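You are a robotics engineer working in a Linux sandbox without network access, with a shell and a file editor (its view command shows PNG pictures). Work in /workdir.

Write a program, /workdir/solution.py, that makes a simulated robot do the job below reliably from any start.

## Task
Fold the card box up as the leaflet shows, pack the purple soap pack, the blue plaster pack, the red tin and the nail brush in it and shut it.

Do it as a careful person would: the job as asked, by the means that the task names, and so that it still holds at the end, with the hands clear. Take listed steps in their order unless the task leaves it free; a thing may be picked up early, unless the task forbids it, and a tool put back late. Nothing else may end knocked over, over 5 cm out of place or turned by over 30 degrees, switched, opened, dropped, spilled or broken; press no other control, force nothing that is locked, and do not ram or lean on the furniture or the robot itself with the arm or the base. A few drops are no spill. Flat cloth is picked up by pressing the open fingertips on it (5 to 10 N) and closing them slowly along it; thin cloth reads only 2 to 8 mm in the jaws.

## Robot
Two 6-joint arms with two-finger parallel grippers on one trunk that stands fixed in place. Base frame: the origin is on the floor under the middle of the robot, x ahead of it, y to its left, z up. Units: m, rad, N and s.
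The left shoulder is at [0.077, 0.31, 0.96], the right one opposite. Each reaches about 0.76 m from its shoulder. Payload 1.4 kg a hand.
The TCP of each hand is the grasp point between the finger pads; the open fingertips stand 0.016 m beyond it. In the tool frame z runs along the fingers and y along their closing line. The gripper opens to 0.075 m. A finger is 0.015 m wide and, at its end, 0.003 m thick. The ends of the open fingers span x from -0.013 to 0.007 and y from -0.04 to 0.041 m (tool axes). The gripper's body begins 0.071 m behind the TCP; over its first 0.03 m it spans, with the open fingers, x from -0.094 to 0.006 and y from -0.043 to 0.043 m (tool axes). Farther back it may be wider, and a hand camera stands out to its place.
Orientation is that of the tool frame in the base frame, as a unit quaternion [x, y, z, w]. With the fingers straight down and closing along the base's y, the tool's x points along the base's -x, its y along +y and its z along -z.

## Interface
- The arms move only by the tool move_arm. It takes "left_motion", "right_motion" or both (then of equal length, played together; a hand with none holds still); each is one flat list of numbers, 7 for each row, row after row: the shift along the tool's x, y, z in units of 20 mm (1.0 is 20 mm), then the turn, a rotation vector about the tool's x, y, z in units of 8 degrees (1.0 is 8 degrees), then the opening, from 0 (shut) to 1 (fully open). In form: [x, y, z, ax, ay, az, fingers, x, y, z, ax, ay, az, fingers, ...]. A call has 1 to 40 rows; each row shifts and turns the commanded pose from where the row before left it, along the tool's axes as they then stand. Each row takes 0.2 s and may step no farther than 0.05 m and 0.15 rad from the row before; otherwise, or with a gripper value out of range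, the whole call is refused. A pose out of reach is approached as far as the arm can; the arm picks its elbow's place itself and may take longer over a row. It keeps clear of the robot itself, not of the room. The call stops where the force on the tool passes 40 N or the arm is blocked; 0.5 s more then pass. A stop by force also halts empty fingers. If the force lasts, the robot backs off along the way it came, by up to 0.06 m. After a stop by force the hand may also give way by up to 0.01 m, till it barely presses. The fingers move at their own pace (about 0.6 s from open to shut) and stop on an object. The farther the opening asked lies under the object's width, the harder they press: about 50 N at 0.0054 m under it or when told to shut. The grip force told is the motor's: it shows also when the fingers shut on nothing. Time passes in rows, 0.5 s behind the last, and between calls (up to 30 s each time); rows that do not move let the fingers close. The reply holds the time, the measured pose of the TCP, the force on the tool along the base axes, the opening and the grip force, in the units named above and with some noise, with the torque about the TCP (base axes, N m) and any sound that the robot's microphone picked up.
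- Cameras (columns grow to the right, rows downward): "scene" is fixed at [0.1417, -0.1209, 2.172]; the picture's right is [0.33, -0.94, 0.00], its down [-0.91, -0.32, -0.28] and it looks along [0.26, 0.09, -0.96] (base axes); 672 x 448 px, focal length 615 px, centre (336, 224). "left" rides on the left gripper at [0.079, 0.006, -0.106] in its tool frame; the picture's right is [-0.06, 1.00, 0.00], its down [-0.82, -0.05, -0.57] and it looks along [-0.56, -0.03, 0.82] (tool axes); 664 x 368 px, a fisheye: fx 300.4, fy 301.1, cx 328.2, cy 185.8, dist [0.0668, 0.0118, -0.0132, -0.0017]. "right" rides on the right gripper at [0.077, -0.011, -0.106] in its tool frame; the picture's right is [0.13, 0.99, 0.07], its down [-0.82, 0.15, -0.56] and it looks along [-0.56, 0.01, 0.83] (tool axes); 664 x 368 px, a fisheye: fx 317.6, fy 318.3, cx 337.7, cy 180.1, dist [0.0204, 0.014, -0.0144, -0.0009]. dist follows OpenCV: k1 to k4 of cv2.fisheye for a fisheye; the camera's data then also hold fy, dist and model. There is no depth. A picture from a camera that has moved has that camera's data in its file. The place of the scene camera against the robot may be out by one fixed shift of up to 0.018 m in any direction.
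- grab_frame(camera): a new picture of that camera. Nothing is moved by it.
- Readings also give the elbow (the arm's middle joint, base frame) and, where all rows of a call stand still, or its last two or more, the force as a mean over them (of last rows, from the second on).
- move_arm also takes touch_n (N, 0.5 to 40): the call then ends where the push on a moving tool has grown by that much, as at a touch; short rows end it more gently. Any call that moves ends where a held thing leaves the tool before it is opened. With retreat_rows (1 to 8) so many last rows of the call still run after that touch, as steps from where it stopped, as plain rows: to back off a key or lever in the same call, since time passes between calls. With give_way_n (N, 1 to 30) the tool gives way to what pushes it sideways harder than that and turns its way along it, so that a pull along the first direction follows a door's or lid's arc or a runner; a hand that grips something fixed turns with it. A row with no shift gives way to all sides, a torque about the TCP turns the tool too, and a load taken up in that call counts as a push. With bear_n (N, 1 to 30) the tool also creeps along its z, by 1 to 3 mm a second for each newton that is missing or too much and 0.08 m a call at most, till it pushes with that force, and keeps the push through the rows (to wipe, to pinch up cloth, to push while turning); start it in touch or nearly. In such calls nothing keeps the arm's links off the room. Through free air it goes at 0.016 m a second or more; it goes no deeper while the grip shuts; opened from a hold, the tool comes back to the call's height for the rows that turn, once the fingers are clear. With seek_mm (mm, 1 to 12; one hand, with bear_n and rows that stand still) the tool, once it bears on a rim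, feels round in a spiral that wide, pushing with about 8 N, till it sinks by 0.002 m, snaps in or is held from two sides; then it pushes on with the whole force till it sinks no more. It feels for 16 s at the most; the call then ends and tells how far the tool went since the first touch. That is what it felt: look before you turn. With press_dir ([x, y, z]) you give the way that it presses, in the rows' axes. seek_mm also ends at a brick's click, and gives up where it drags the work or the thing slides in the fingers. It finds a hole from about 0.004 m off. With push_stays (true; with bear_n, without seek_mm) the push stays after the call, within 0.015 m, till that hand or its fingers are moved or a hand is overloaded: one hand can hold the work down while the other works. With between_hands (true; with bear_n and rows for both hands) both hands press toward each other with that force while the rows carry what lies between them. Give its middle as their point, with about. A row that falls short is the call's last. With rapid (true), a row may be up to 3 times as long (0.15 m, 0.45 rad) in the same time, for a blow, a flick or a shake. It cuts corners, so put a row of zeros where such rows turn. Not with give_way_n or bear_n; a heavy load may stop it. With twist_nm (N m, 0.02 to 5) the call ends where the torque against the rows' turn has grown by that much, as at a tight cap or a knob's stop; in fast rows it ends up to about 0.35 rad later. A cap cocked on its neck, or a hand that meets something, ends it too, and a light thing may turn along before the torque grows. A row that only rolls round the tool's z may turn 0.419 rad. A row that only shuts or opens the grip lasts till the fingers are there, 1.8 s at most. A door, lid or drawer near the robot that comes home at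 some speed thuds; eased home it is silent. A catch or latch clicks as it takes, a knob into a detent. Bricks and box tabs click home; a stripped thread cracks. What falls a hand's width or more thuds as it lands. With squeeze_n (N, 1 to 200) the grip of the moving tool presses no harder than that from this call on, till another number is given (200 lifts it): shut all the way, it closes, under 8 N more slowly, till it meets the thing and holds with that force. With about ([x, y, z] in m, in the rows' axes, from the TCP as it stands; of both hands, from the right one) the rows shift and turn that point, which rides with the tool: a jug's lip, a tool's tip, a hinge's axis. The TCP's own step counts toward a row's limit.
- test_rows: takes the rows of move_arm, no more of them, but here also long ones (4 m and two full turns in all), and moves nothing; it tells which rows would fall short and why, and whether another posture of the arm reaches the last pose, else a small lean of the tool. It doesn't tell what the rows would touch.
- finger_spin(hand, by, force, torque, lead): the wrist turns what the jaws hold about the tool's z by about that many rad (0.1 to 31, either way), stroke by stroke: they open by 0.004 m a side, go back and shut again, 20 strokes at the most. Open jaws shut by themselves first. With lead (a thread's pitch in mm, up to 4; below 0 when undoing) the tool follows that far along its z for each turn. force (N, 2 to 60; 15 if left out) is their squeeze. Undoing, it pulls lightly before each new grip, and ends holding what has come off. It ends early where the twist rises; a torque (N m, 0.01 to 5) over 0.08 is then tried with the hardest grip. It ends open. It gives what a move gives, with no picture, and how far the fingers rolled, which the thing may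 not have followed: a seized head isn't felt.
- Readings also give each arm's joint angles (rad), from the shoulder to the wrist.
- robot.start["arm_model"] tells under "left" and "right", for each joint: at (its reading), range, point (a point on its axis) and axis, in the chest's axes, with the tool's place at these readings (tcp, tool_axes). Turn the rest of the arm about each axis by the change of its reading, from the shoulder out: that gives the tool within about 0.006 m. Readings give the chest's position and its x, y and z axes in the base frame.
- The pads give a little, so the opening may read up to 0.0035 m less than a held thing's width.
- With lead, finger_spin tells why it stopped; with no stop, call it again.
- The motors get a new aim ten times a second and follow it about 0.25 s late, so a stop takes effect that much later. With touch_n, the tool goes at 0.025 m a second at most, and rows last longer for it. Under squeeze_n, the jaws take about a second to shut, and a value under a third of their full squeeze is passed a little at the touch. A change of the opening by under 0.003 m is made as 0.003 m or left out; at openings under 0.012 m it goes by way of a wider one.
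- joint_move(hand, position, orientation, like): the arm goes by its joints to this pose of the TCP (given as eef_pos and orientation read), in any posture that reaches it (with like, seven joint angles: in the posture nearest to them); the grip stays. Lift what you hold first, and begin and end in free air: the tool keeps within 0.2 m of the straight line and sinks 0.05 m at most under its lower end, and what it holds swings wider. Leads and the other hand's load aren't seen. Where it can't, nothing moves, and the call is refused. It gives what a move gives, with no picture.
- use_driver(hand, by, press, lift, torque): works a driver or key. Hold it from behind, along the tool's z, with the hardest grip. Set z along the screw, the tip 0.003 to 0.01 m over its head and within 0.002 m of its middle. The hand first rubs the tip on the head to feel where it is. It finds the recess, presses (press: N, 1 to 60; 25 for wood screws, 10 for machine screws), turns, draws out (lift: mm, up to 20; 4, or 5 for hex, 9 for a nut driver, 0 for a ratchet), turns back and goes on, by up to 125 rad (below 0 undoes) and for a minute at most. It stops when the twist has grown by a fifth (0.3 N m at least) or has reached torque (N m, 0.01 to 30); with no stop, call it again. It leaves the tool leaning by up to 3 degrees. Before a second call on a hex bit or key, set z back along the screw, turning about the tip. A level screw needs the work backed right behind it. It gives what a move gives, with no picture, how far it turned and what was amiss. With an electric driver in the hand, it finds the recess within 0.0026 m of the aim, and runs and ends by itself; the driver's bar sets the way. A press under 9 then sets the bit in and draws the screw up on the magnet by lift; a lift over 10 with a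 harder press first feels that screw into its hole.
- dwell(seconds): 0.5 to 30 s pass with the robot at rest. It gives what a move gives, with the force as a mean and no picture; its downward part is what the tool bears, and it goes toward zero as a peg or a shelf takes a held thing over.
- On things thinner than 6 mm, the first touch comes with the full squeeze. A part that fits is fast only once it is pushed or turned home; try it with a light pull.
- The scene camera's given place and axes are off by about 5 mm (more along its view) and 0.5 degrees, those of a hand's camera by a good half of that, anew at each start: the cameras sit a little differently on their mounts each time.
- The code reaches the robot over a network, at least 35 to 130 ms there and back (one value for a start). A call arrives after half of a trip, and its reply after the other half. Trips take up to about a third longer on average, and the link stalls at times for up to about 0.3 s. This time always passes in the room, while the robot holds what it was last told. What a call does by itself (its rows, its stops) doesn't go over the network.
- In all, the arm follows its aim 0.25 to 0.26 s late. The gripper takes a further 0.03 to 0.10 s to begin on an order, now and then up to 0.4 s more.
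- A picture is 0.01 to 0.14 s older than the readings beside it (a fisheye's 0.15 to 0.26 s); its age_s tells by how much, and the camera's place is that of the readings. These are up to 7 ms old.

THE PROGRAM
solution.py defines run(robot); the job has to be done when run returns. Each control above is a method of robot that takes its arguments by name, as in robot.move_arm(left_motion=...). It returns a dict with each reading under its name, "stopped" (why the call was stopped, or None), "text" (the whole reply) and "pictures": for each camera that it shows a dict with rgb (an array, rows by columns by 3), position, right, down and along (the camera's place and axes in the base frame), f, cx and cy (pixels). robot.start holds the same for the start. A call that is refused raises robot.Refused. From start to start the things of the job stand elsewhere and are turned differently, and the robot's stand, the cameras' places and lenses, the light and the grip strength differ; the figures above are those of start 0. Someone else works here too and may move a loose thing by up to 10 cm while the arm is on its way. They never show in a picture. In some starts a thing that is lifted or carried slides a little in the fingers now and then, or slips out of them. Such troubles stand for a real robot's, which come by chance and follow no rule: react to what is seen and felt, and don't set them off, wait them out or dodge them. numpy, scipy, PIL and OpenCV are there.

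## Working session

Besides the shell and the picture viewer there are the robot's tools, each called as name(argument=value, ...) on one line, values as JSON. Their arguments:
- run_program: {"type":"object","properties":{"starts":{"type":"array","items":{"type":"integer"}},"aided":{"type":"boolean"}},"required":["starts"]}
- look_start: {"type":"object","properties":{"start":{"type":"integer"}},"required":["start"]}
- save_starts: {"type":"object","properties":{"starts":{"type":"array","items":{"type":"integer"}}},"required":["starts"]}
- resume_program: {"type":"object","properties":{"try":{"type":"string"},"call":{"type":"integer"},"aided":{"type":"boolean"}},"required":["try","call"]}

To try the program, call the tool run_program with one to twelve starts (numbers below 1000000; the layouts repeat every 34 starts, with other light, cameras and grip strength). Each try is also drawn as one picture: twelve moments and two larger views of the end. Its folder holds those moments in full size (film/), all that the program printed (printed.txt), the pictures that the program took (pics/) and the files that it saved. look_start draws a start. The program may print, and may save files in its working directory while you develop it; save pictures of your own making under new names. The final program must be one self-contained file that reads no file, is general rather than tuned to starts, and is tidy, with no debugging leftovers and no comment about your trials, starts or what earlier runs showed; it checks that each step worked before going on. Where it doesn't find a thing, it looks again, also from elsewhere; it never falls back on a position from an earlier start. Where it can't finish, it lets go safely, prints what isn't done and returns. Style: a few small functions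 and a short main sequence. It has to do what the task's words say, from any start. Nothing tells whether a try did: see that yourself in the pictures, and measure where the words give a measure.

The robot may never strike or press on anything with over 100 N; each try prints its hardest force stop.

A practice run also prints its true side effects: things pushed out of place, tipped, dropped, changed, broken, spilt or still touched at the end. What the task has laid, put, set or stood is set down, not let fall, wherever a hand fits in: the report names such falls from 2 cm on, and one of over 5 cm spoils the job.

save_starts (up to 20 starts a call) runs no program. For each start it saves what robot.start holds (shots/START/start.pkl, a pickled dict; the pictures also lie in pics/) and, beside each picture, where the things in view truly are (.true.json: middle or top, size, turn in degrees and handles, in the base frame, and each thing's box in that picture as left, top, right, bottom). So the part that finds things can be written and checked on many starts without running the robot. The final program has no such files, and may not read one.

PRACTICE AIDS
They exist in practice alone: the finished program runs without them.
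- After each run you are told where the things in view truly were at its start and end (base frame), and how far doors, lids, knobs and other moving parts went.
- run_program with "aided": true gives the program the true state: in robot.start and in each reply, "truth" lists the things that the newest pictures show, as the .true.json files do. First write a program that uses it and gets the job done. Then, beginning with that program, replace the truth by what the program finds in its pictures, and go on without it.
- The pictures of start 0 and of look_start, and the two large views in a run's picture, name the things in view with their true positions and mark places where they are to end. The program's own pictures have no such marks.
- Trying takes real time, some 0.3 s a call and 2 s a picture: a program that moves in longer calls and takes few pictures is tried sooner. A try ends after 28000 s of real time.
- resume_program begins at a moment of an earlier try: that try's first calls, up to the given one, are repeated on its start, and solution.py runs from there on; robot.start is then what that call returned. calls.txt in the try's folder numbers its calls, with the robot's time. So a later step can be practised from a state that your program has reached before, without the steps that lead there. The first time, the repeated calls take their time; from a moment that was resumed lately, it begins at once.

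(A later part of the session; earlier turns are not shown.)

View /workdir/v/m.png

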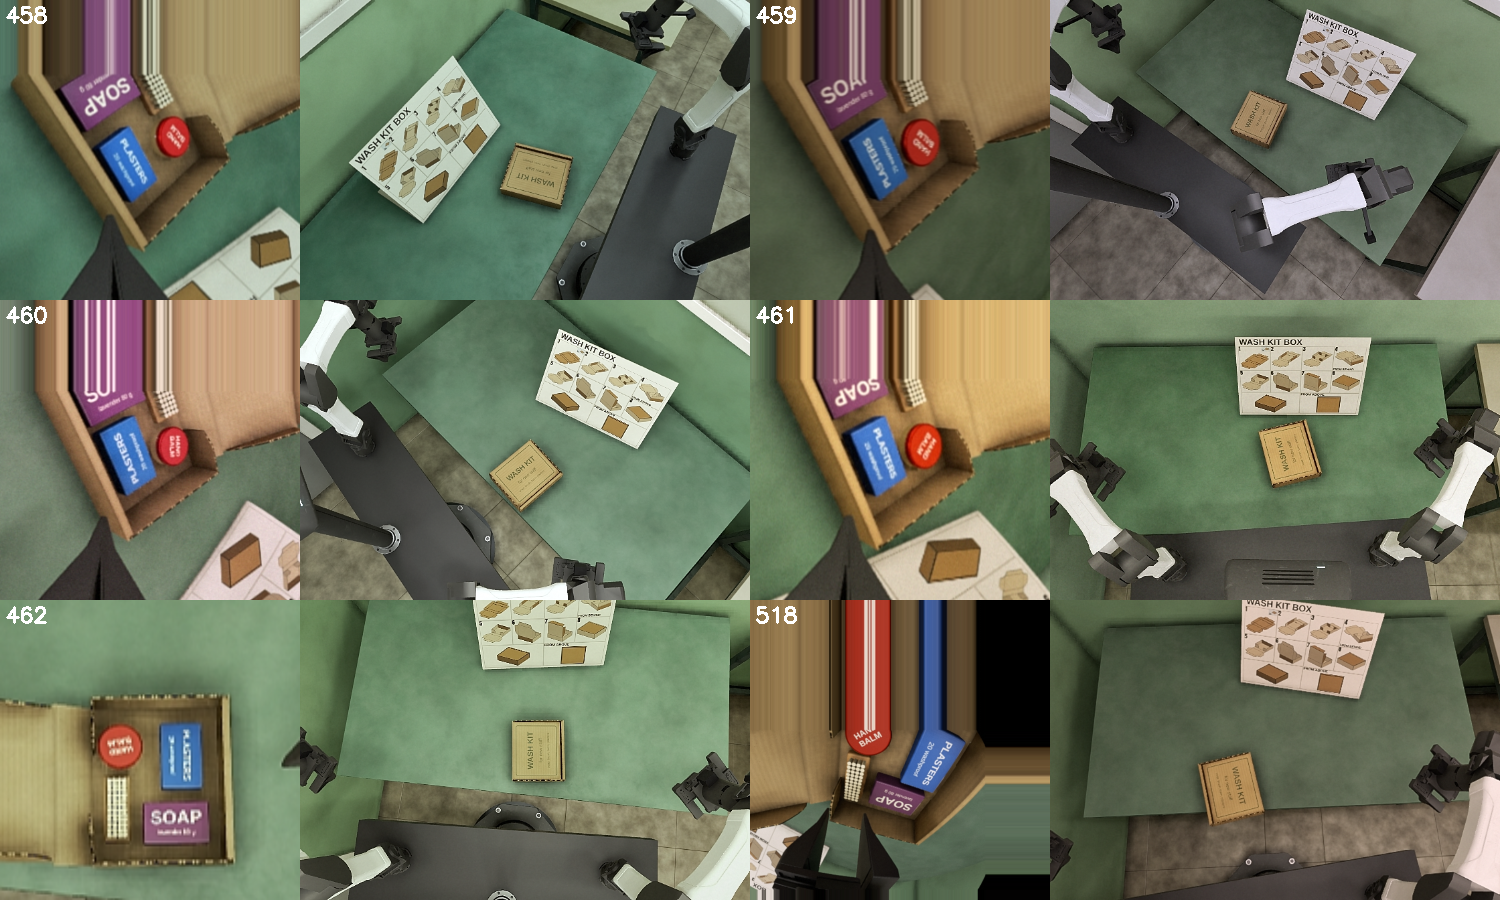

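run_program(starts=[463,464,465,466,467,468])

```text
start 463: the program ran to its end; ended at 2006 s after 858 calls; force stops 0; side effects: none; picture: runs/117_start463/film.png
truly, at the start (base frame, m): card box middle [0.384, -0.207, 0.738], turned 26.0 degrees; purple soap pack middle [0.503, -0.506, 0.748], turned -80.0 degrees; card box inside top [0.383, -0.206, 0.74], turned 26.0 degrees; blue plaster pack middle [0.403, 0.216, 0.747], turned 63.0 degrees; red tin middle [0.334, -0.467, 0.747], turned 102.0 degrees; nail brush middle [0.603, 0.111, 0.749], turned -116.0 degrees; card box left side middle [0.273, -0.26, 0.738], turned to 0.0 degrees (shut 90.0, open 0.0); card box left front ear middle [0.32, -0.357, 0.738], turned to -0.0 degrees (shut 90.0, open 0.0); card box left back ear middle [0.228, -0.163, 0.738], turned to 0.0 degrees (shut 90.0, open 0.0); card box front wall middle [0.43, -0.304, 0.738], turned to -0.0 degrees (shut 90.0, open 0.0); card box back wall middle [0.337, -0.11, 0.738], turned to -0.0 degrees (shut 90.0, open 0.0); card box wall top middle [0.442, -0.33, 0.738], turned to -0.0 degrees (shut 90.0, open 0.0); card box inner wall middle [0.455, -0.356, 0.738], turned to -0.0 degrees (shut 90.0, open 0.0); card box left lid wing middle [0.191, -0.064, 0.738], turned to 0.0 degrees (shut 90.0, open 0.0); card box right side middle [0.494, -0.155, 0.738], turned to 0.0 degrees (shut 90.0, open 0.0); card box lid middle [0.294, -0.018, 0.738], turned to -0.0 degrees (shut 90.0, open 0.0)
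truly, at the end (base frame, m): card box wall top middle [0.416, -0.17, 0.79], turned to 81.9 degrees (shut 90.0, open 0.0); card box front wall middle [0.416, -0.174, 0.764], turned to 89.5 degrees (shut 90.0, open 0.0); card box inner wall middle [0.415, -0.167, 0.765], turned to 97.2 degrees (shut 90.0, open 0.0); card box lid flap middle [0.415, -0.162, 0.767], turned to 87.0 degrees (shut 90.0, open 0.0); card box left side middle [0.309, -0.107, 0.764], turned to 91.0 degrees (shut 90.0, open 0.0); card box left lid wing middle [0.317, -0.102, 0.77], turned to 103.3 degrees (shut 90.0, open 0.0)
truly, parts that move: card box left side turns from 90 (shut) to 0 (open) degrees: 0 at the start, 0 to 147.3 on the way, 91 at the end; card box left front ear turns from 90 (shut) to 0 (open) degrees: -0 at the start, -30.4 to 141.3 on the way, 89.6 at the end; card box left back ear turns from 90 (shut) to 0 (open) degrees: 0 at the start, -30.3 to 153 on the way, 89.5 at the end; card box front wall turns from 90 (shut) to 0 (open) degrees: -0 at the start, -0 to 90 on the way, 89.5 at the end; card box back wall turns from 90 (shut) to 0 (open) degrees: -0 at the start, -1.7 to 90.6 on the way, 87.6 at the end; card box wall top turns from 90 (shut) to 0 (open) degrees: -0 at the start, -0 to 99.8 on the way, 81.9 at the end; card box inner wall turns from 90 (shut) to 0 (open) degrees: -0 at the start, -0 to 109.7 on the way, 97.2 at the end; card box left lid wing turns from 90 (shut) to 0 (open) degrees: 0 at the start, 0 to 172 on the way, 103.3 at the end
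pack the tin: the right hand fell short

start 464: the program ran to its end; ended at 1844 s after 809 calls; force stops 0; side effects: none; picture: runs/117_start464/film.png
truly, at the start (base frame, m): card box middle [0.462, -0.11, 0.74], turned -22.0 degrees; purple soap pack middle [0.492, 0.368, 0.749], turned 115.0 degrees; card box inside top [0.462, -0.108, 0.741], turned -22.0 degrees; blue plaster pack middle [0.296, 0.278, 0.749], turned -137.0 degrees; red tin middle [0.344, -0.404, 0.749], turned 123.0 degrees; nail brush middle [0.462, -0.39, 0.75], turned -161.0 degrees; card box left back ear middle [0.39, 0.035, 0.74], turned to 0.0 degrees (shut 90.0, open 0.0); card box left lid wing middle [0.44, 0.129, 0.74], turned to 0.0 degrees (shut 90.0, open 0.0); card box left front ear middle [0.308, -0.163, 0.74], turned to -0.0 degrees (shut 90.0, open 0.0); card box left side middle [0.349, -0.063, 0.74], turned to 0.0 degrees (shut 90.0, open 0.0); card box front wall middle [0.421, -0.209, 0.74], turned to -0.0 degrees (shut 90.0, open 0.0); card box wall top middle [0.41, -0.236, 0.74], turned to -0.0 degrees (shut 90.0, open 0.0); card box back wall middle [0.503, -0.011, 0.74], turned to -0.0 degrees (shut 90.0, open 0.0); card box inner wall middle [0.399, -0.262, 0.74], turned to -0.0 degrees (shut 90.0, open 0.0); card box lid middle [0.541, 0.084, 0.74], turned to 0.0 degrees (shut 90.0, open 0.0); card box lid flap middle [0.579, 0.174, 0.74], turned to 0.0 degrees (shut 90.0, open 0.0)
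truly, at the end (base frame, m): card box wall top middle [0.454, -0.131, 0.791], turned to 81.2 degrees (shut 90.0, open 0.0)
truly, parts that move: card box left back ear turns from 90 (shut) to 0 (open) degrees: 0 at the start, -27.9 to 151.5 on the way, 89.5 at the end; card box left lid wing turns from 90 (shut) to 0 (open) degrees: 0 at the start, 0 to 172 on the way, 103.2 at the end; card box left front ear turns from 90 (shut) to 0 (open) degrees: -0 at the start, -27.9 to 144.7 on the way, 89.6 at the end; card box left side turns from 90 (shut) to 0 (open) degrees: 0 at the start, 0 to 146.7 on the way, 91.3 at the end; card box front wall turns from 90 (shut) to 0 (open) degrees: -0 at the start, -0 to 90 on the way, 89.5 at the end; card box wall top turns from 90 (shut) to 0 (open) degrees: -0 at the start, -0 to 100.5 on the way, 81.2 at the end; card box back wall turns from 90 (shut) to 0 (open) degrees: -0 at the start, -1.6 to 90.5 on the way, 87.7 at the end; card box inner wall turns from 90 (shut) to 0 (open) degrees: -0 at the start, -0 to 108.9 on the way, 97.9 at the end

start 465: the program ran to its end; ended at 1916 s after 820 calls; force stops 0; side effects: none; picture: runs/117_start465/film.png
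truly, at the start (base frame, m): card box middle [0.364, -0.043, 0.742], turned -42.0 degrees; purple soap pack middle [0.631, -0.402, 0.752], turned -116.0 degrees; card box inside top [0.365, -0.041, 0.743], turned -42.0 degrees; blue plaster pack middle [0.373, -0.419, 0.75], turned -138.0 degrees; red tin middle [0.716, 0.259, 0.75], turned 158.0 degrees; nail brush middle [0.325, 0.267, 0.751], turned -11.0 degrees; card box right front ear middle [0.383, -0.204, 0.742], turned to -0.0 degrees (shut 90.0, open 0.0); card box front wall middle [0.292, -0.123, 0.742], turned to -0.0 degrees (shut 90.0, open 0.0); card box wall top middle [0.273, -0.144, 0.742], turned to -0.0 degrees (shut 90.0, open 0.0); card box inner wall middle [0.254, -0.166, 0.742], turned to -0.0 degrees (shut 90.0, open 0.0); card box right side middle [0.455, -0.124, 0.742], turned to 0.0 degrees (shut 90.0, open 0.0); card box left side middle [0.272, 0.039, 0.742], turned to 0.0 degrees (shut 90.0, open 0.0); card box left back ear middle [0.343, 0.118, 0.742], turned to 0.0 degrees (shut 90.0, open 0.0); card box left front ear middle [0.201, -0.042, 0.742], turned to -0.0 degrees (shut 90.0, open 0.0); card box right back ear middle [0.526, -0.044, 0.742], turned to 0.0 degrees (shut 90.0, open 0.0); card box back wall middle [0.435, 0.038, 0.742], turned to -0.0 degrees (shut 90.0, open 0.0)
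truly, at the end (base frame, m): card box inside top [0.41, -0.061, 0.743], turned 0.0 degrees; card box wall top middle [0.41, -0.141, 0.793], turned to 80.4 degrees (shut 90.0, open 0.0); card box front wall middle [0.41, -0.144, 0.767], turned to 89.5 degrees (shut 90.0, open 0.0); card box inner wall middle [0.41, -0.137, 0.769], turned to 98.6 degrees (shut 90.0, open 0.0)
truly, parts that move: card box right front ear turns from 90 (shut) to 0 (open) degrees: -0 at the start, -4.7 to 133.8 on the way, 89.6 at the end; card box front wall turns from 90 (shut) to 0 (open) degrees: -0 at the start, -0 to 90 on the way, 89.5 at the end; card box wall top turns from 90 (shut) to 0 (open) degrees: -0 at the start, -0 to 98 on the way, 80.4 at the end; card box inner wall turns from 90 (shut) to 0 (open) degrees: -0 at the start, -0 to 114.7 on the way, 98.6 at the end; card box right side turns from 90 (shut) to 0 (open) degrees: 0 at the start, 0 to 137.8 on the way, 88.7 at the end; card box left side turns from 90 (shut) to 0 (open) degrees: 0 at the start, 0 to 146.7 on the way, 90.8 at the end; card box left back ear turns from 90 (shut) to 0 (open) degrees: 0 at the start, -27.9 to 154.6 on the way, 89.5 at the end; card box left front ear turns from 90 (shut) to 0 (open) degrees: -0 at the start, -27.9 to 143.5 on the way, 89.6 at the end

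start 466: the program ran to its end; ended at 1954 s after 843 calls; force stops 0; side effects: none; picture: runs/117_start466/film.png
truly, at the start (base frame, m): card box middle [0.476, -0.07, 0.739], turned -14.0 degrees; purple soap pack middle [0.378, -0.401, 0.749], turned -57.0 degrees; card box inside top [0.477, -0.068, 0.741], turned -14.0 degrees; blue plaster pack middle [0.72, 0.234, 0.747], turned 165.0 degrees; red tin middle [0.374, -0.516, 0.747], turned -87.0 degrees; nail brush middle [0.675, 0.044, 0.749], turned 73.0 degrees; card box left front ear middle [0.331, -0.144, 0.739], turned to -0.0 degrees (shut 90.0, open 0.0); card box inner wall middle [0.435, -0.229, 0.739], turned to -0.0 degrees (shut 90.0, open 0.0); card box wall top middle [0.442, -0.202, 0.739], turned to -0.0 degrees (shut 90.0, open 0.0); card box front wall middle [0.45, -0.174, 0.739], turned to -0.0 degrees (shut 90.0, open 0.0); card box left side middle [0.358, -0.04, 0.739], turned to 0.0 degrees (shut 90.0, open 0.0); card box right front ear middle [0.568, -0.204, 0.739], turned to -0.0 degrees (shut 90.0, open 0.0); card box left lid wing middle [0.421, 0.164, 0.739], turned to 0.0 degrees (shut 90.0, open 0.0); card box lid flap middle [0.552, 0.227, 0.739], turned to 0.0 degrees (shut 90.0, open 0.0); card box left back ear middle [0.384, 0.064, 0.739], turned to 0.0 degrees (shut 90.0, open 0.0); card box right side middle [0.595, -0.1, 0.739], turned to 0.0 degrees (shut 90.0, open 0.0)
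truly, at the end (base frame, m): card box wall top middle [0.467, -0.14, 0.791], turned to 80.3 degrees (shut 90.0, open 0.0); card box front wall middle [0.467, -0.144, 0.765], turned to 89.5 degrees (shut 90.0, open 0.0); card box inner wall middle [0.467, -0.136, 0.766], turned to 98.8 degrees (shut 90.0, open 0.0)
truly, parts that move: card box left front ear turns from 90 (shut) to 0 (open) degrees: -0 at the start, -28.1 to 150 on the way, 89.6 at the end; card box inner wall turns from 90 (shut) to 0 (open) degrees: -0 at the start, -0 to 108.6 on the way, 98.8 at the end; card box wall top turns from 90 (shut) to 0 (open) degrees: -0 at the start, -0 to 96.7 on the way, 80.3 at the end; card box front wall turns from 90 (shut) to 0 (open) degrees: -0 at the start, -0 to 90.3 on the way, 89.5 at the end; card box left side turns from 90 (shut) to 0 (open) degrees: 0 at the start, 0 to 146.8 on the way, 91.2 at the end; card box right front ear turns from 90 (shut) to 0 (open) degrees: -0 at the start, -6.6 to 141.5 on the way, 89.6 at the end; card box left lid wing turns from 90 (shut) to 0 (open) degrees: 0 at the start, 0 to 160.2 on the way, 96.1 at the end; card box lid flap turns from 90 (shut) to 0 (open) degrees: 0 at the start, 0 to 106.5 on the way, 85.1 at the end
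fold ('side', 1): the plaster pack is not in the hand

start 467: the program ran to its end; ended at 1947 s after 831 calls; force stops 0; side effects: none; picture: runs/117_start467/film.png
truly, at the start (base frame, m): card box middle [0.433, -0.204, 0.737], turned 34.0 degrees; purple soap pack middle [0.291, -0.56, 0.746], turned -116.0 degrees; card box inside top [0.432, -0.202, 0.738], turned 34.0 degrees; blue plaster pack middle [0.331, -0.46, 0.746], turned 178.0 degrees; red tin middle [0.472, 0.105, 0.746], turned 160.0 degrees; nail brush middle [0.568, -0.035, 0.747], turned 169.0 degrees; card box left front ear middle [0.392, -0.361, 0.737], turned to -0.0 degrees (shut 90.0, open 0.0); card box left side middle [0.332, -0.272, 0.737], turned to 0.0 degrees (shut 90.0, open 0.0); card box left back ear middle [0.272, -0.183, 0.737], turned to 0.0 degrees (shut 90.0, open 0.0); card box front wall middle [0.493, -0.293, 0.737], turned to -0.0 degrees (shut 90.0, open 0.0); card box wall top middle [0.509, -0.317, 0.737], turned to -0.0 degrees (shut 90.0, open 0.0); card box inner wall middle [0.525, -0.34, 0.737], turned to -0.0 degrees (shut 90.0, open 0.0); card box lid flap middle [0.262, 0.051, 0.737], turned to 0.0 degrees (shut 90.0, open 0.0); card box back wall middle [0.373, -0.115, 0.737], turned to -0.0 degrees (shut 90.0, open 0.0); card box right lid wing middle [0.407, 0.035, 0.737], turned to 0.0 degrees (shut 90.0, open 0.0); card box left lid wing middle [0.222, -0.09, 0.737], turned to 0.0 degrees (shut 90.0, open 0.0)
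truly, at the end (base frame, m): card box wall top middle [0.473, -0.135, 0.789], turned to 79.6 degrees (shut 90.0, open 0.0)
truly, parts that move: card box left front ear turns from 90 (shut) to 0 (open) degrees: -0 at the start, -28.8 to 144.3 on the way, 89.6 at the end; card box left side turns from 90 (shut) to 0 (open) degrees: 0 at the start, 0 to 147 on the way, 91.1 at the end; card box left back ear turns from 90 (shut) to 0 (open) degrees: 0 at the start, -28.8 to 152.3 on the way, 89.8 at the end; card box front wall turns from 90 (shut) to 0 (open) degrees: -0 at the start, -0 to 89.9 on the way, 89.5 at the end; card box wall top turns from 90 (shut) to 0 (open) degrees: -0 at the start, -0 to 95.3 on the way, 79.6 at the end; card box inner wall turns from 90 (shut) to 0 (open) degrees: -0 at the start, -0 to 109.2 on the way, 99.5 at the end; card box lid flap turns from 90 (shut) to 0 (open) degrees: 0 at the start, 0 to 108.1 on the way, 85.1 at the end; card box back wall turns from 90 (shut) to 0 (open) degrees: -0 at the start, -1.7 to 90.5 on the way, 87.8 at the end

start 468: the program ran to its end; ended at 1914 s after 792 calls; force stops 0; side effects: none; picture: runs/117_start468/film.png
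truly, at the start (base frame, m): card box middle [0.392, -0.119, 0.74], turned -19.0 degrees; purple soap pack middle [0.319, -0.548, 0.749], turned 81.0 degrees; card box inside top [0.392, -0.118, 0.741], turned -19.0 degrees; blue plaster pack middle [0.297, 0.234, 0.749], turned 53.0 degrees; red tin middle [0.539, -0.453, 0.748], turned 179.0 degrees; nail brush middle [0.436, 0.275, 0.75], turned 92.0 degrees; card box left back ear middle [0.311, 0.021, 0.74], turned to 0.0 degrees (shut 90.0, open 0.0); card box left side middle [0.276, -0.08, 0.74], turned to 0.0 degrees (shut 90.0, open 0.0); card box left lid wing middle [0.355, 0.118, 0.74], turned to 0.0 degrees (shut 90.0, open 0.0); card box back wall middle [0.427, -0.018, 0.74], turned to -0.0 degrees (shut 90.0, open 0.0); card box lid middle [0.46, 0.078, 0.74], turned to 0.0 degrees (shut 90.0, open 0.0); card box left front ear middle [0.242, -0.182, 0.74], turned to -0.0 degrees (shut 90.0, open 0.0); card box front wall middle [0.357, -0.221, 0.74], turned to -0.0 degrees (shut 90.0, open 0.0); card box lid flap middle [0.492, 0.171, 0.74], turned to 0.0 degrees (shut 90.0, open 0.0); card box right back ear middle [0.542, -0.058, 0.74], turned to 0.0 degrees (shut 90.0, open 0.0); card box wall top middle [0.348, -0.248, 0.74], turned to -0.0 degrees (shut 90.0, open 0.0)
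truly, at the end (base frame, m): card box wall top middle [0.426, -0.162, 0.792], turned to 81.2 degrees (shut 90.0, open 0.0); card box front wall middle [0.426, -0.166, 0.766], turned to 89.5 degrees (shut 90.0, open 0.0); card box inner wall middle [0.426, -0.159, 0.767], turned to 97.9 degrees (shut 90.0, open 0.0); card box lid flap middle [0.426, -0.154, 0.763], turned to 85.1 degrees (shut 90.0, open 0.0)
truly, parts that move: card box left back ear turns from 90 (shut) to 0 (open) degrees: 0 at the start, -30.6 to 148.6 on the way, 90 at the end; card box left side turns from 90 (shut) to 0 (open) degrees: 0 at the start, 0 to 147.4 on the way, 91.4 at the end; card box left lid wing turns from 90 (shut) to 0 (open) degrees: 0 at the start, 0 to 172 on the way, 103.2 at the end; card box back wall turns from 90 (shut) to 0 (open) degrees: -0 at the start, -1.7 to 90.5 on the way, 87.7 at the end; card box lid turns from 90 (shut) to 0 (open) degrees: 0 at the start, -0.9 to 94.7 on the way, 94.7 at the end; card box left front ear turns from 90 (shut) to 0 (open) degrees: -0 at the start, -30.6 to 147.5 on the way, 89.6 at the end; card box front wall turns from 90 (shut) to 0 (open) degrees: -0 at the start, -0 to 90.2 on the way, 89.5 at the end; card box lid flap turns from 90 (shut) to 0 (open) degrees: 0 at the start, 0 to 111 on the way, 85.1 at the end
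```

```bash
cd /workdir/dev && ./py fin.py 117; cat /tmp/fzo3.txt | tail -40; ls /workdir; wc /workdir/solution.py
```

```text
34
23 1442s ~raise s+:3 aasassss | !T pack soap ['until', 'pack', 'better_place'] no place on the table suits [(516, -428, -120), (371, -342, -139), (531, 354, 6), (269, 451, -1)] !T pack soap ['until', 'pack', 'better_place'] no place on the table suits !T pack plas ['until', 'pack', 'better_place'] no place on the table suits [(3 FAILS 0
dev
pics
runs
shots
solution.py
start0
v
  2005  13370 102143 /workdir/solution.py
```

View /workdir/v/m.png

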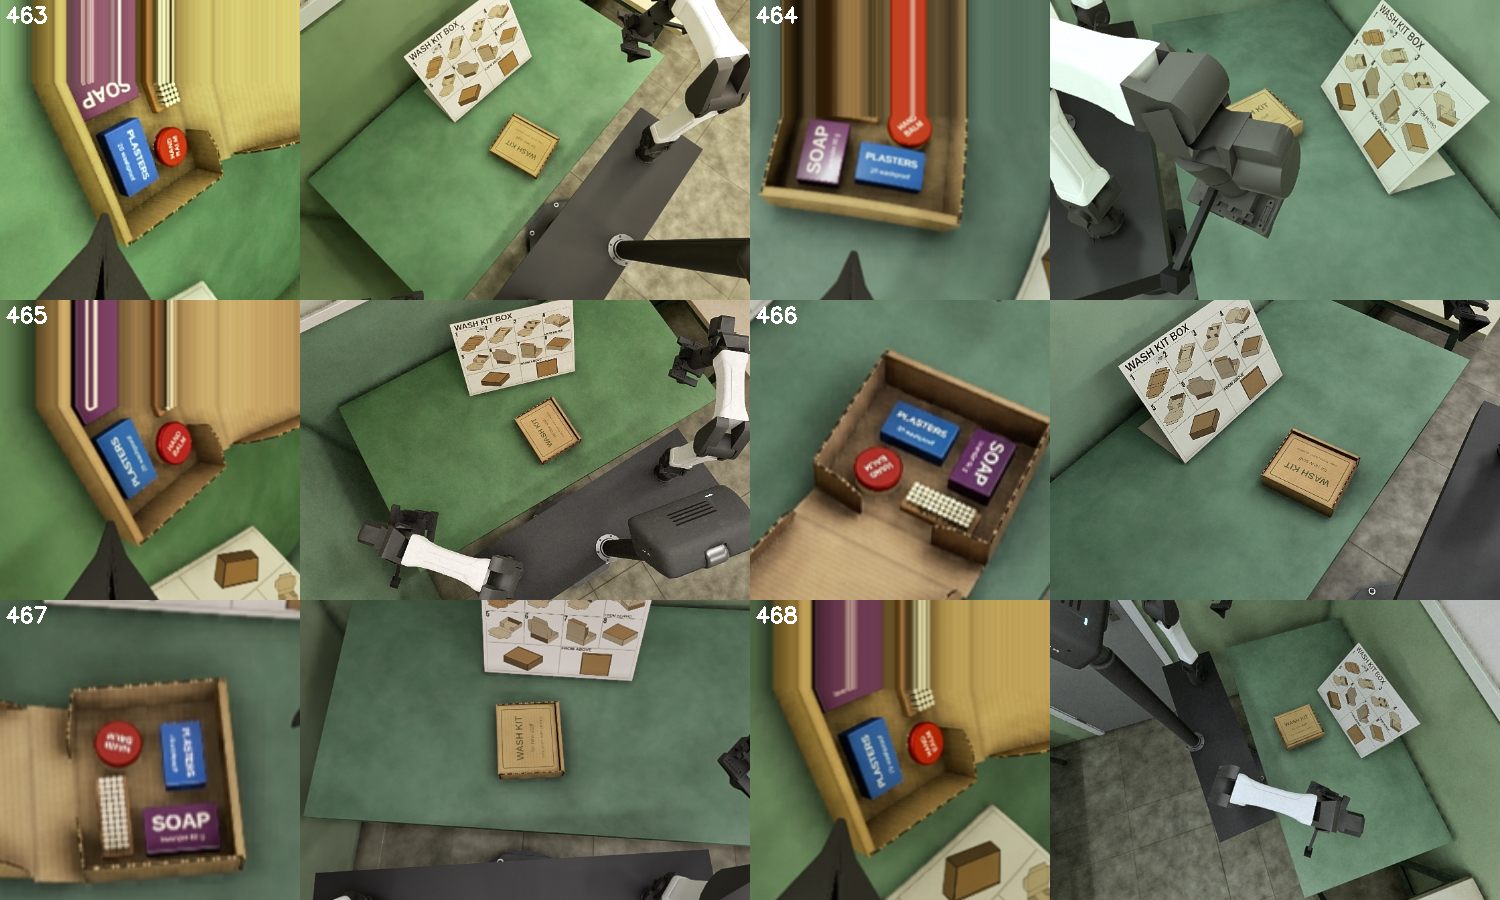

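```bash
cd /workdir; ls -la v/m.png; cat dev/fin.py; ls runs | tail -14; ls runs/*117*463* runs/*117*463*/film
```

```text
-rw-r--r-- 1 agent agent 2007832 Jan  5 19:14 v/m.png
"""fin.py RUN: for each start the packed box before shutting (hand view while bracing + scene) and the last scene view"""
exec(open('/workdir/dev/off.py').read())
ims=[]
def score(im):
    b,g,r=np.moveaxis(im.astype(int),-1,0)
    return ((r>2.2*g)&(r>2.2*b)&(r>60)),((b>1.6*r)&(b>1.15*g)&(b>50))
for d in sorted(glob.glob(f'/workdir/runs/{sys.argv[1]}*')):
    F=sorted(glob.glob(d+'/pics/*.png'),key=lambda f:int(os.path.basename(f).split('_')[0]))
    best=None
    for f in F[-21:]:
        im=cv2.imread(f);R,B=score(im)
        if R.sum()>30 and B.sum()>30:
            cr,cb=np.median(np.argwhere(R),0),np.median(np.argwhere(B),0);s=min(R.sum(),B.sum())
            k=int(os.path.basename(f).split('_')[0])
            if best is None or s>0.3*best[0]: best=(s,im,(cr+cb)/2,k,max(R.sum(),B.sum()))
    row=[]
    if best:
        h=int(max(60,3.2*best[4]**.5));row.append(cv2.resize(cv2.getRectSubPix(best[1],(2*h,2*h),tuple(best[2][::-1])),(300,300)))
    else: row.append(np.zeros((300,300,3),np.uint8))
    row.append(cv2.resize(cv2.imread([f for f in F if 'scene' in f][-1]),(450,300)))
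    im=np.hstack(row);cv2.putText(im,d.split('start')[-1],(5,22),0,.7,(255,255,255),2);ims.append(im)
sheet(ims,2)
115_start457
115_start484
116_start458
116_start459
116_start460
116_start461
116_start462
116_start518
117_start463
117_start464
117_start465
117_start466
117_start467
117_start468
runs/117_start463:
calls.txt
film
film.png
pics
printed.txt
solution.py

runs/117_start463/film:
00_0s.png
01_488s.png
02_910s.png
03_1101s.png
04_1327s.png
05_1482s.png
06_1588s.png
07_1702s.png
08_1803s.png
09_1861s.png
10_1911s.png
11_2006s.png
```

View /workdir/runs/117_start463/film.png

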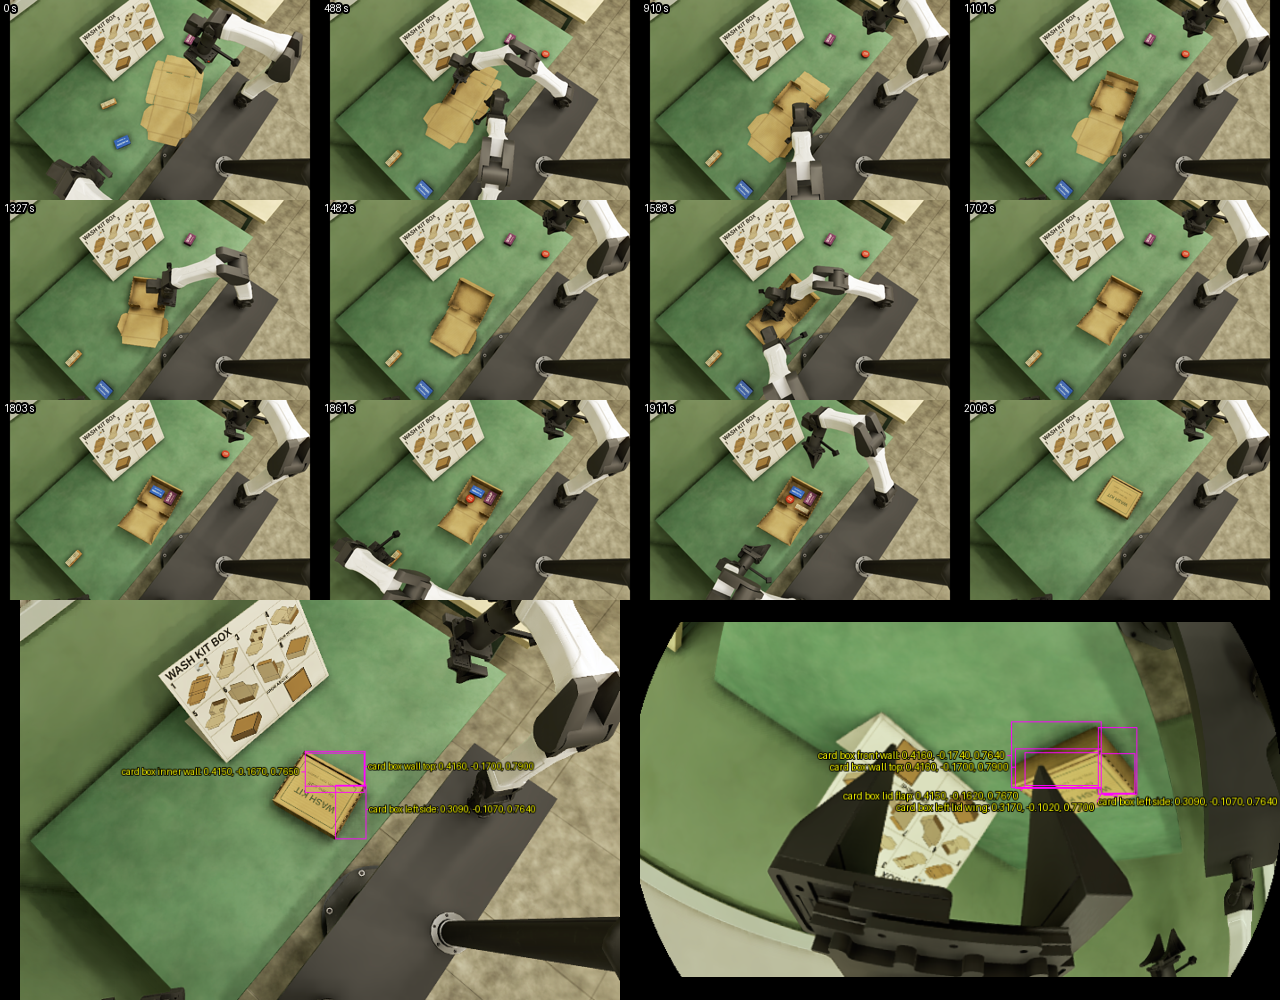

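View /workdir/runs/117_start464/film.png

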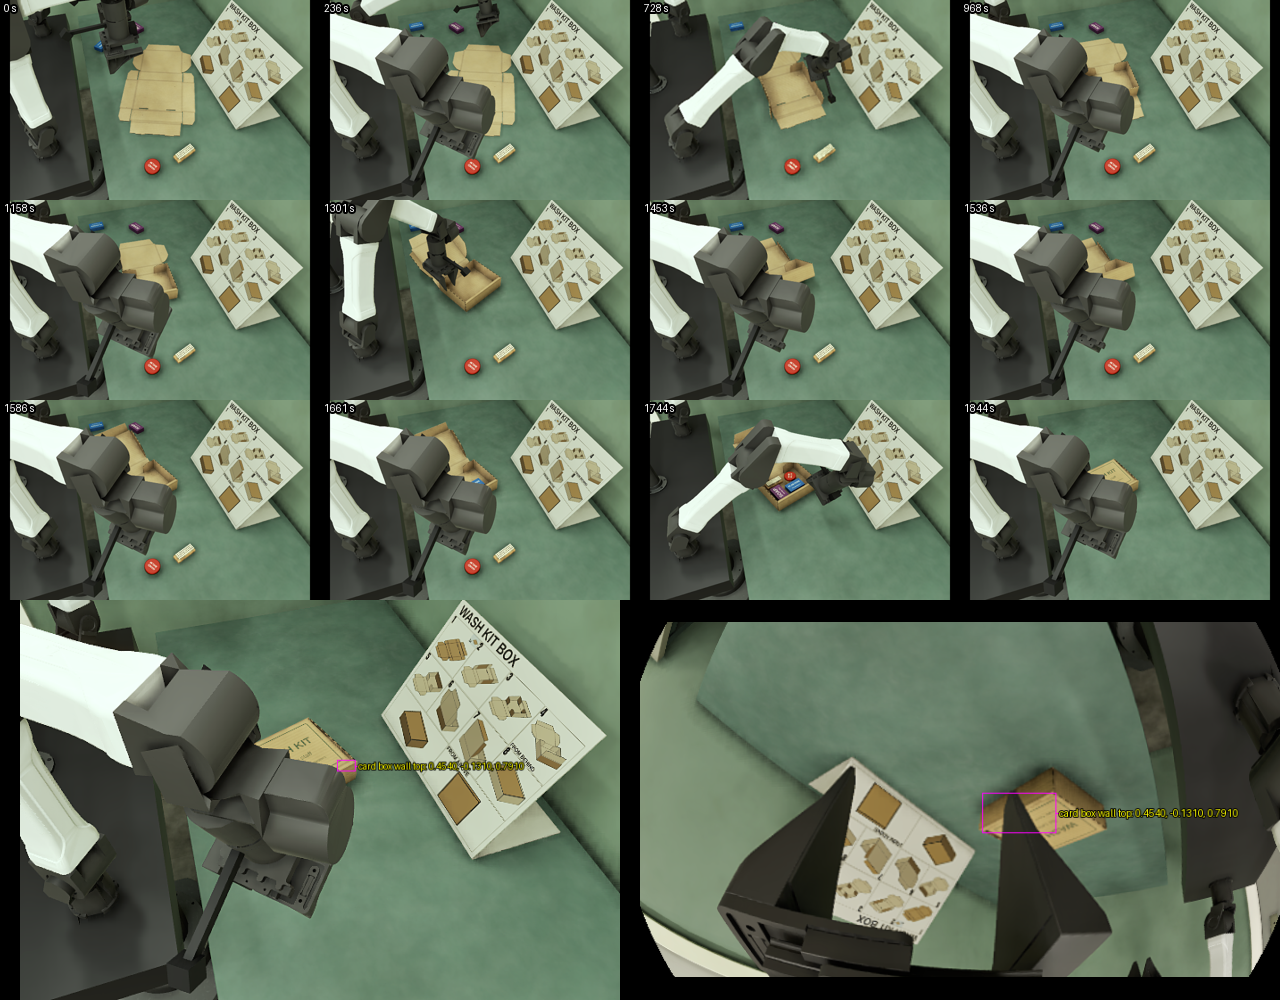

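```bash
cd /workdir; for d in runs/116* runs/117*; do echo "== $d"; cat $d/printed.txt; cmp $d/solution.py solution.py; done; cat dev/src/78_shut.py dev/src/79_main.py
```

```text
== runs/116_start458
== runs/116_start459
== runs/116_start460
pack the plaster pack: no hand can carry the plaster pack
== runs/116_start461
pack the tin: the tin is not in the hand
== runs/116_start462
== runs/116_start518
lock the front wall: out of the right hand's reach
pack the nail brush: no hand can carry the nail brush
== runs/117_start463
pack the tin: the right hand fell short
== runs/117_start464
== runs/117_start465
== runs/117_start466
fold ('side', 1): the plaster pack is not in the hand
== runs/117_start467
== runs/117_start468


# ---------------------------------------------------------------- shutting

SWING = [{"back": 90, "lid": angle} for angle in (30, 45, 58)]


def swing_lid(bench):
    """One hand braces the front wall. The other, wide open, pushes the back wall up with one finger and tips the lid over with the other."""
    arm, frames = bench.lid_arm(), bench.frames()
    lid = np.linspace(frames["lid"][:3, 3], frames["flap"][:3, 3])
    low = lid[-1, 2] < 125
    start = lid[-1, 1] - 30 if low else lid[lid[:, 2] < 125, 1].max() + 30
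    jaws = [73] * 4 + [73 * (not low)] * 3

    def plough(lean, slant, flip):
        course = [(84, 35, lean), (84, 35, 54), (84, 35, 42), (start + 25 - 100 * low, 35, lean)]
        course += [(start + back, z, lean) for back, z in ((25 * (not low), 35), (55, 35), (70, 70))]
        return [shift(0, y, z) @ turn(Z, 90) @ turn(Y, tilt) @ turn(X, slant) @ shift(-jaw / 2) @ turn(Z, -90 * flip) @ DOWN
                for (y, z, tilt), jaw in zip(course, jaws)]

    def brace(lean, slant, heading):
        tip = shift(0, -86, 25) @ turn(Z, -90) @ turn(Y, lean) @ turn(X, slant) @ turn(Z, heading) @ DOWN
        return [tip] * len(SWING) + [shift(0, -out, up) @ tip for out, up in ((20, 0), (40, 125))]

    plan = bench.choose(product((62, 70), range(-40, 41, 20), (1, -1)), plough, SWING, lambda lean, slant, flip: abs(slant) / 10 - lean / 3, [arm])
    prop = bench.choose(product((35, 50), (-20, 0, 20), range(-180, 180, 30)), brace, SWING, lambda lean, slant, heading: abs(slant) / 10,
                        [arm.other], False)
    bench.begin(prop, 0)
    bench.approach(arm, plan.way[-1], jaws[-1])
    (*_, stop, before, over), tips, back = bench.place @ prop.way, bench.place @ plan.way, bench.place[:3, 1]
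    arm.other.move(step(before, 0), step(stop, 0), pace=10)
    arm.move(*(step(tip, jaw) for tip, jaw in zip(tips[:2:-1], jaws[:2:-1])), pace=12)
    bench.angles |= SWING[-1]
    for tip in tips[:3]:
        together({arm: [step(tip, 73, -3.5 * back)], arm.other: [step(stop, 0, 3 * back)]}, pace=6)
    together({arm: [step(arm.target, 73, -2 * Z)], arm.other: [step(stop, 0)]}, pace=6)
    arm.other.move(step(before, 0), step(over, 0), pace=10)
    if length(arm.lag) > 14:
        raise Trouble("the lid doesn't swing over")


def bear_down(bench, arm):
    """Hold the lid down till its crease has set. Gives the angle by which it is felt to stand open."""
    arm.insist(-Z, 1)
    bench.wait(30)
    bench.angles |= {"back": 88, "lid": 92, "flap": 88}
    return max(arm.lag[2] / 2, 0)


def tuck_flap(bench):
    """The free hand rests one fingertip on the lid and leads the flap in behind the front wall with the other.
    Then it turns that finger away and presses the lid down flush."""
    backstop = bench.lid_arm()
    points = [(62, 35, 0, 28, 60), (66, 6, 0, 28, 60), (72, 6, 0, 28, 60), (78, 6, 0, 28, 60), (80, 6, 0, 22, 66), (80, 6, 0, 10, 74),
              (82, 6, 0, -8, 74), (90, 6, 0, -12, 74), (90, 6, 50, -12, 74), (56, 45, 30, 28, 60)]

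    def way(pitch, flip):
        return [bench.frames({"back": 90, "lid": lid, "flap": 0})["flap"] @ shift(out - 65.5, 0, -HALF - up) @ turn(-Y, 90 + lean)
                @ shift(z=-jaw / 2) @ clasp(0, 0, 180 + pitch, flip) for lid, out, up, lean, jaw in points]

    plan = bench.choose(product(range(-30, 31, 15), (1, -1)), way, [{"lid": point[0]} for point in points], lambda pitch, flip: abs(pitch) / 10,
                        [backstop.other], False)
    arm = plan.arm
    bench.approach(arm, plan.way[-1], 60)
    back = bench.place[:3, 1]
    for tip, (lid, out, _, lean, jaw) in zip(bench.place @ plan.way, points[:-2]):
        squeeze = (out < 10) * (4 if lean > 25 else 2) * back
        together({arm: [step(tip, jaw, squeeze - (lid - 58) / 8 * Z)], backstop: [step(backstop.target, 73, -squeeze)]}, pace=6)
        if arm.lag[2] > 14:
            raise Trouble("the lid doesn't go down")
        if lid == 66:
            arm.insist(back, 3, 3)
    ajar = bear_down(bench, arm)
    together({arm: [step(bench.place @ plan.way[-2], 74)], backstop: [step(backstop.target, 73)]}, pace=8)
    backstop.release(60, 73)
    bench.end(plan, "lid")
    bench.angles["lid"] -= ajar


def press_lid(bench):
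    """Press the lid down flush with the walls."""
    idle = bench.lid_arm()
    pin = bench.find_pin(idle.other, [(0, -45, 52)], [FLAT], bench.place)[1]
    bench.press(idle.other, pin, 0 * Z)
    ajar = bear_down(bench, idle.other)
    bench.end(Plan(0, idle, None, None, pin), "lid")
    bench.angles["lid"] -= ajar


def check_shut(bench):
    """See that the lid's wings and flap have gone into the box."""
    parts = [*WINGS, "flap"]
    tucked = bench.angles | dict.fromkeys(parts, 90)
    faults = [tucked | {name: angle} for name, angle in product(parts, (-30, -20, -10, 0))]
    fit = partial(agreement, bench.views, bench.place)
    if max(map(fit, faults)) > fit(tucked) + 32:
        raise Trouble("a part of the lid sticks out")


# ---------------------------------------------------------------- the job


def until(bench, done, task, stroke, *args):
    """Do a stroke till it is seen to have worked; after trouble, take the hands away and look at everything again."""
    for bench.setbacks in range(10):
        if done():
            return
        try:
            lost = [item for item in bench.items if item.place is None]
            if lost:
                find_items(bench, lost)
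            clear_table(bench, [bench.place])
            stroke(bench, *args)
        except (Trouble, bench.robot.Refused) as trouble:
            print(f"{task}: {trouble}")
            bench.withdraw()
            bench.look(bench.arms[0], *(name for name in HINGE if bench.angles[name] or name in args))
    if not done():
        raise Trouble(f"could not {task}")


def fold(bench, stroke, name, least, *args):
    until(bench, lambda: bench.angles[name] >= least, f"fold {name}", stroke, name, *args)


def fold_tray(bench):
    near, far = sorted(SIDES, key=lambda name: (bench.place @ CREASE[name])[0, 3])
    fold(bench, raise_side, far, 66)
    fold(bench, tip_over, near, 38)
    for side in (near, far):
        fold(bench, flatten, side, 79, 148)
    for ear in EARS:
        fold(bench, fold_ear, ear, 79 + 3 * ear[2], 140 + 5 * ear[2])
    for side in (near, far):
        fold(bench, flatten, side, 74, 102)
    fold(bench, tip_over, "front", 33)
    fold(bench, curl, "rim", 40)
    until(bench, lambda: bench.latched, "lock the front wall", lock_front, "inner")


def fold_lid(bench):
    fold(bench, tip_over, "back", 30)
    for wing in WINGS:
        fold(bench, twist, wing, 42, 120)
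    fold(bench, twist, "flap", 48, 122)
    for wing in WINGS:
        fold(bench, flatten, wing, 86, 160)


def shut(bench):
    if length((bench.place - bench.home())[:3, 3]) > 130:
        slide(bench, bench.better_place(lambda place: AMPLE))
    swing_lid(bench)
    tuck_flap(bench)


def run(robot):
    bench, left = Bench(robot), "folded, packed or shut"
    try:
        survey(bench)
        fold_tray(bench)
        fold_lid(bench)
        left = "packed or shut"
        for item in bench.items:
            until(bench, lambda: item.packed, f"pack the {item.name}", pack, item)
        left = "shut"
        until(bench, lambda: bench.angles["back"] + bench.angles["lid"] > 160, "tuck the lid in", shut)
        until(bench, lambda: bench.angles["back"] + bench.angles["lid"] > 174, "press the lid down", press_lid)
        check_shut(bench)
    except Exception as trouble:
        bench.withdraw()
        print(f"The box is not {left}: {trouble}")
```

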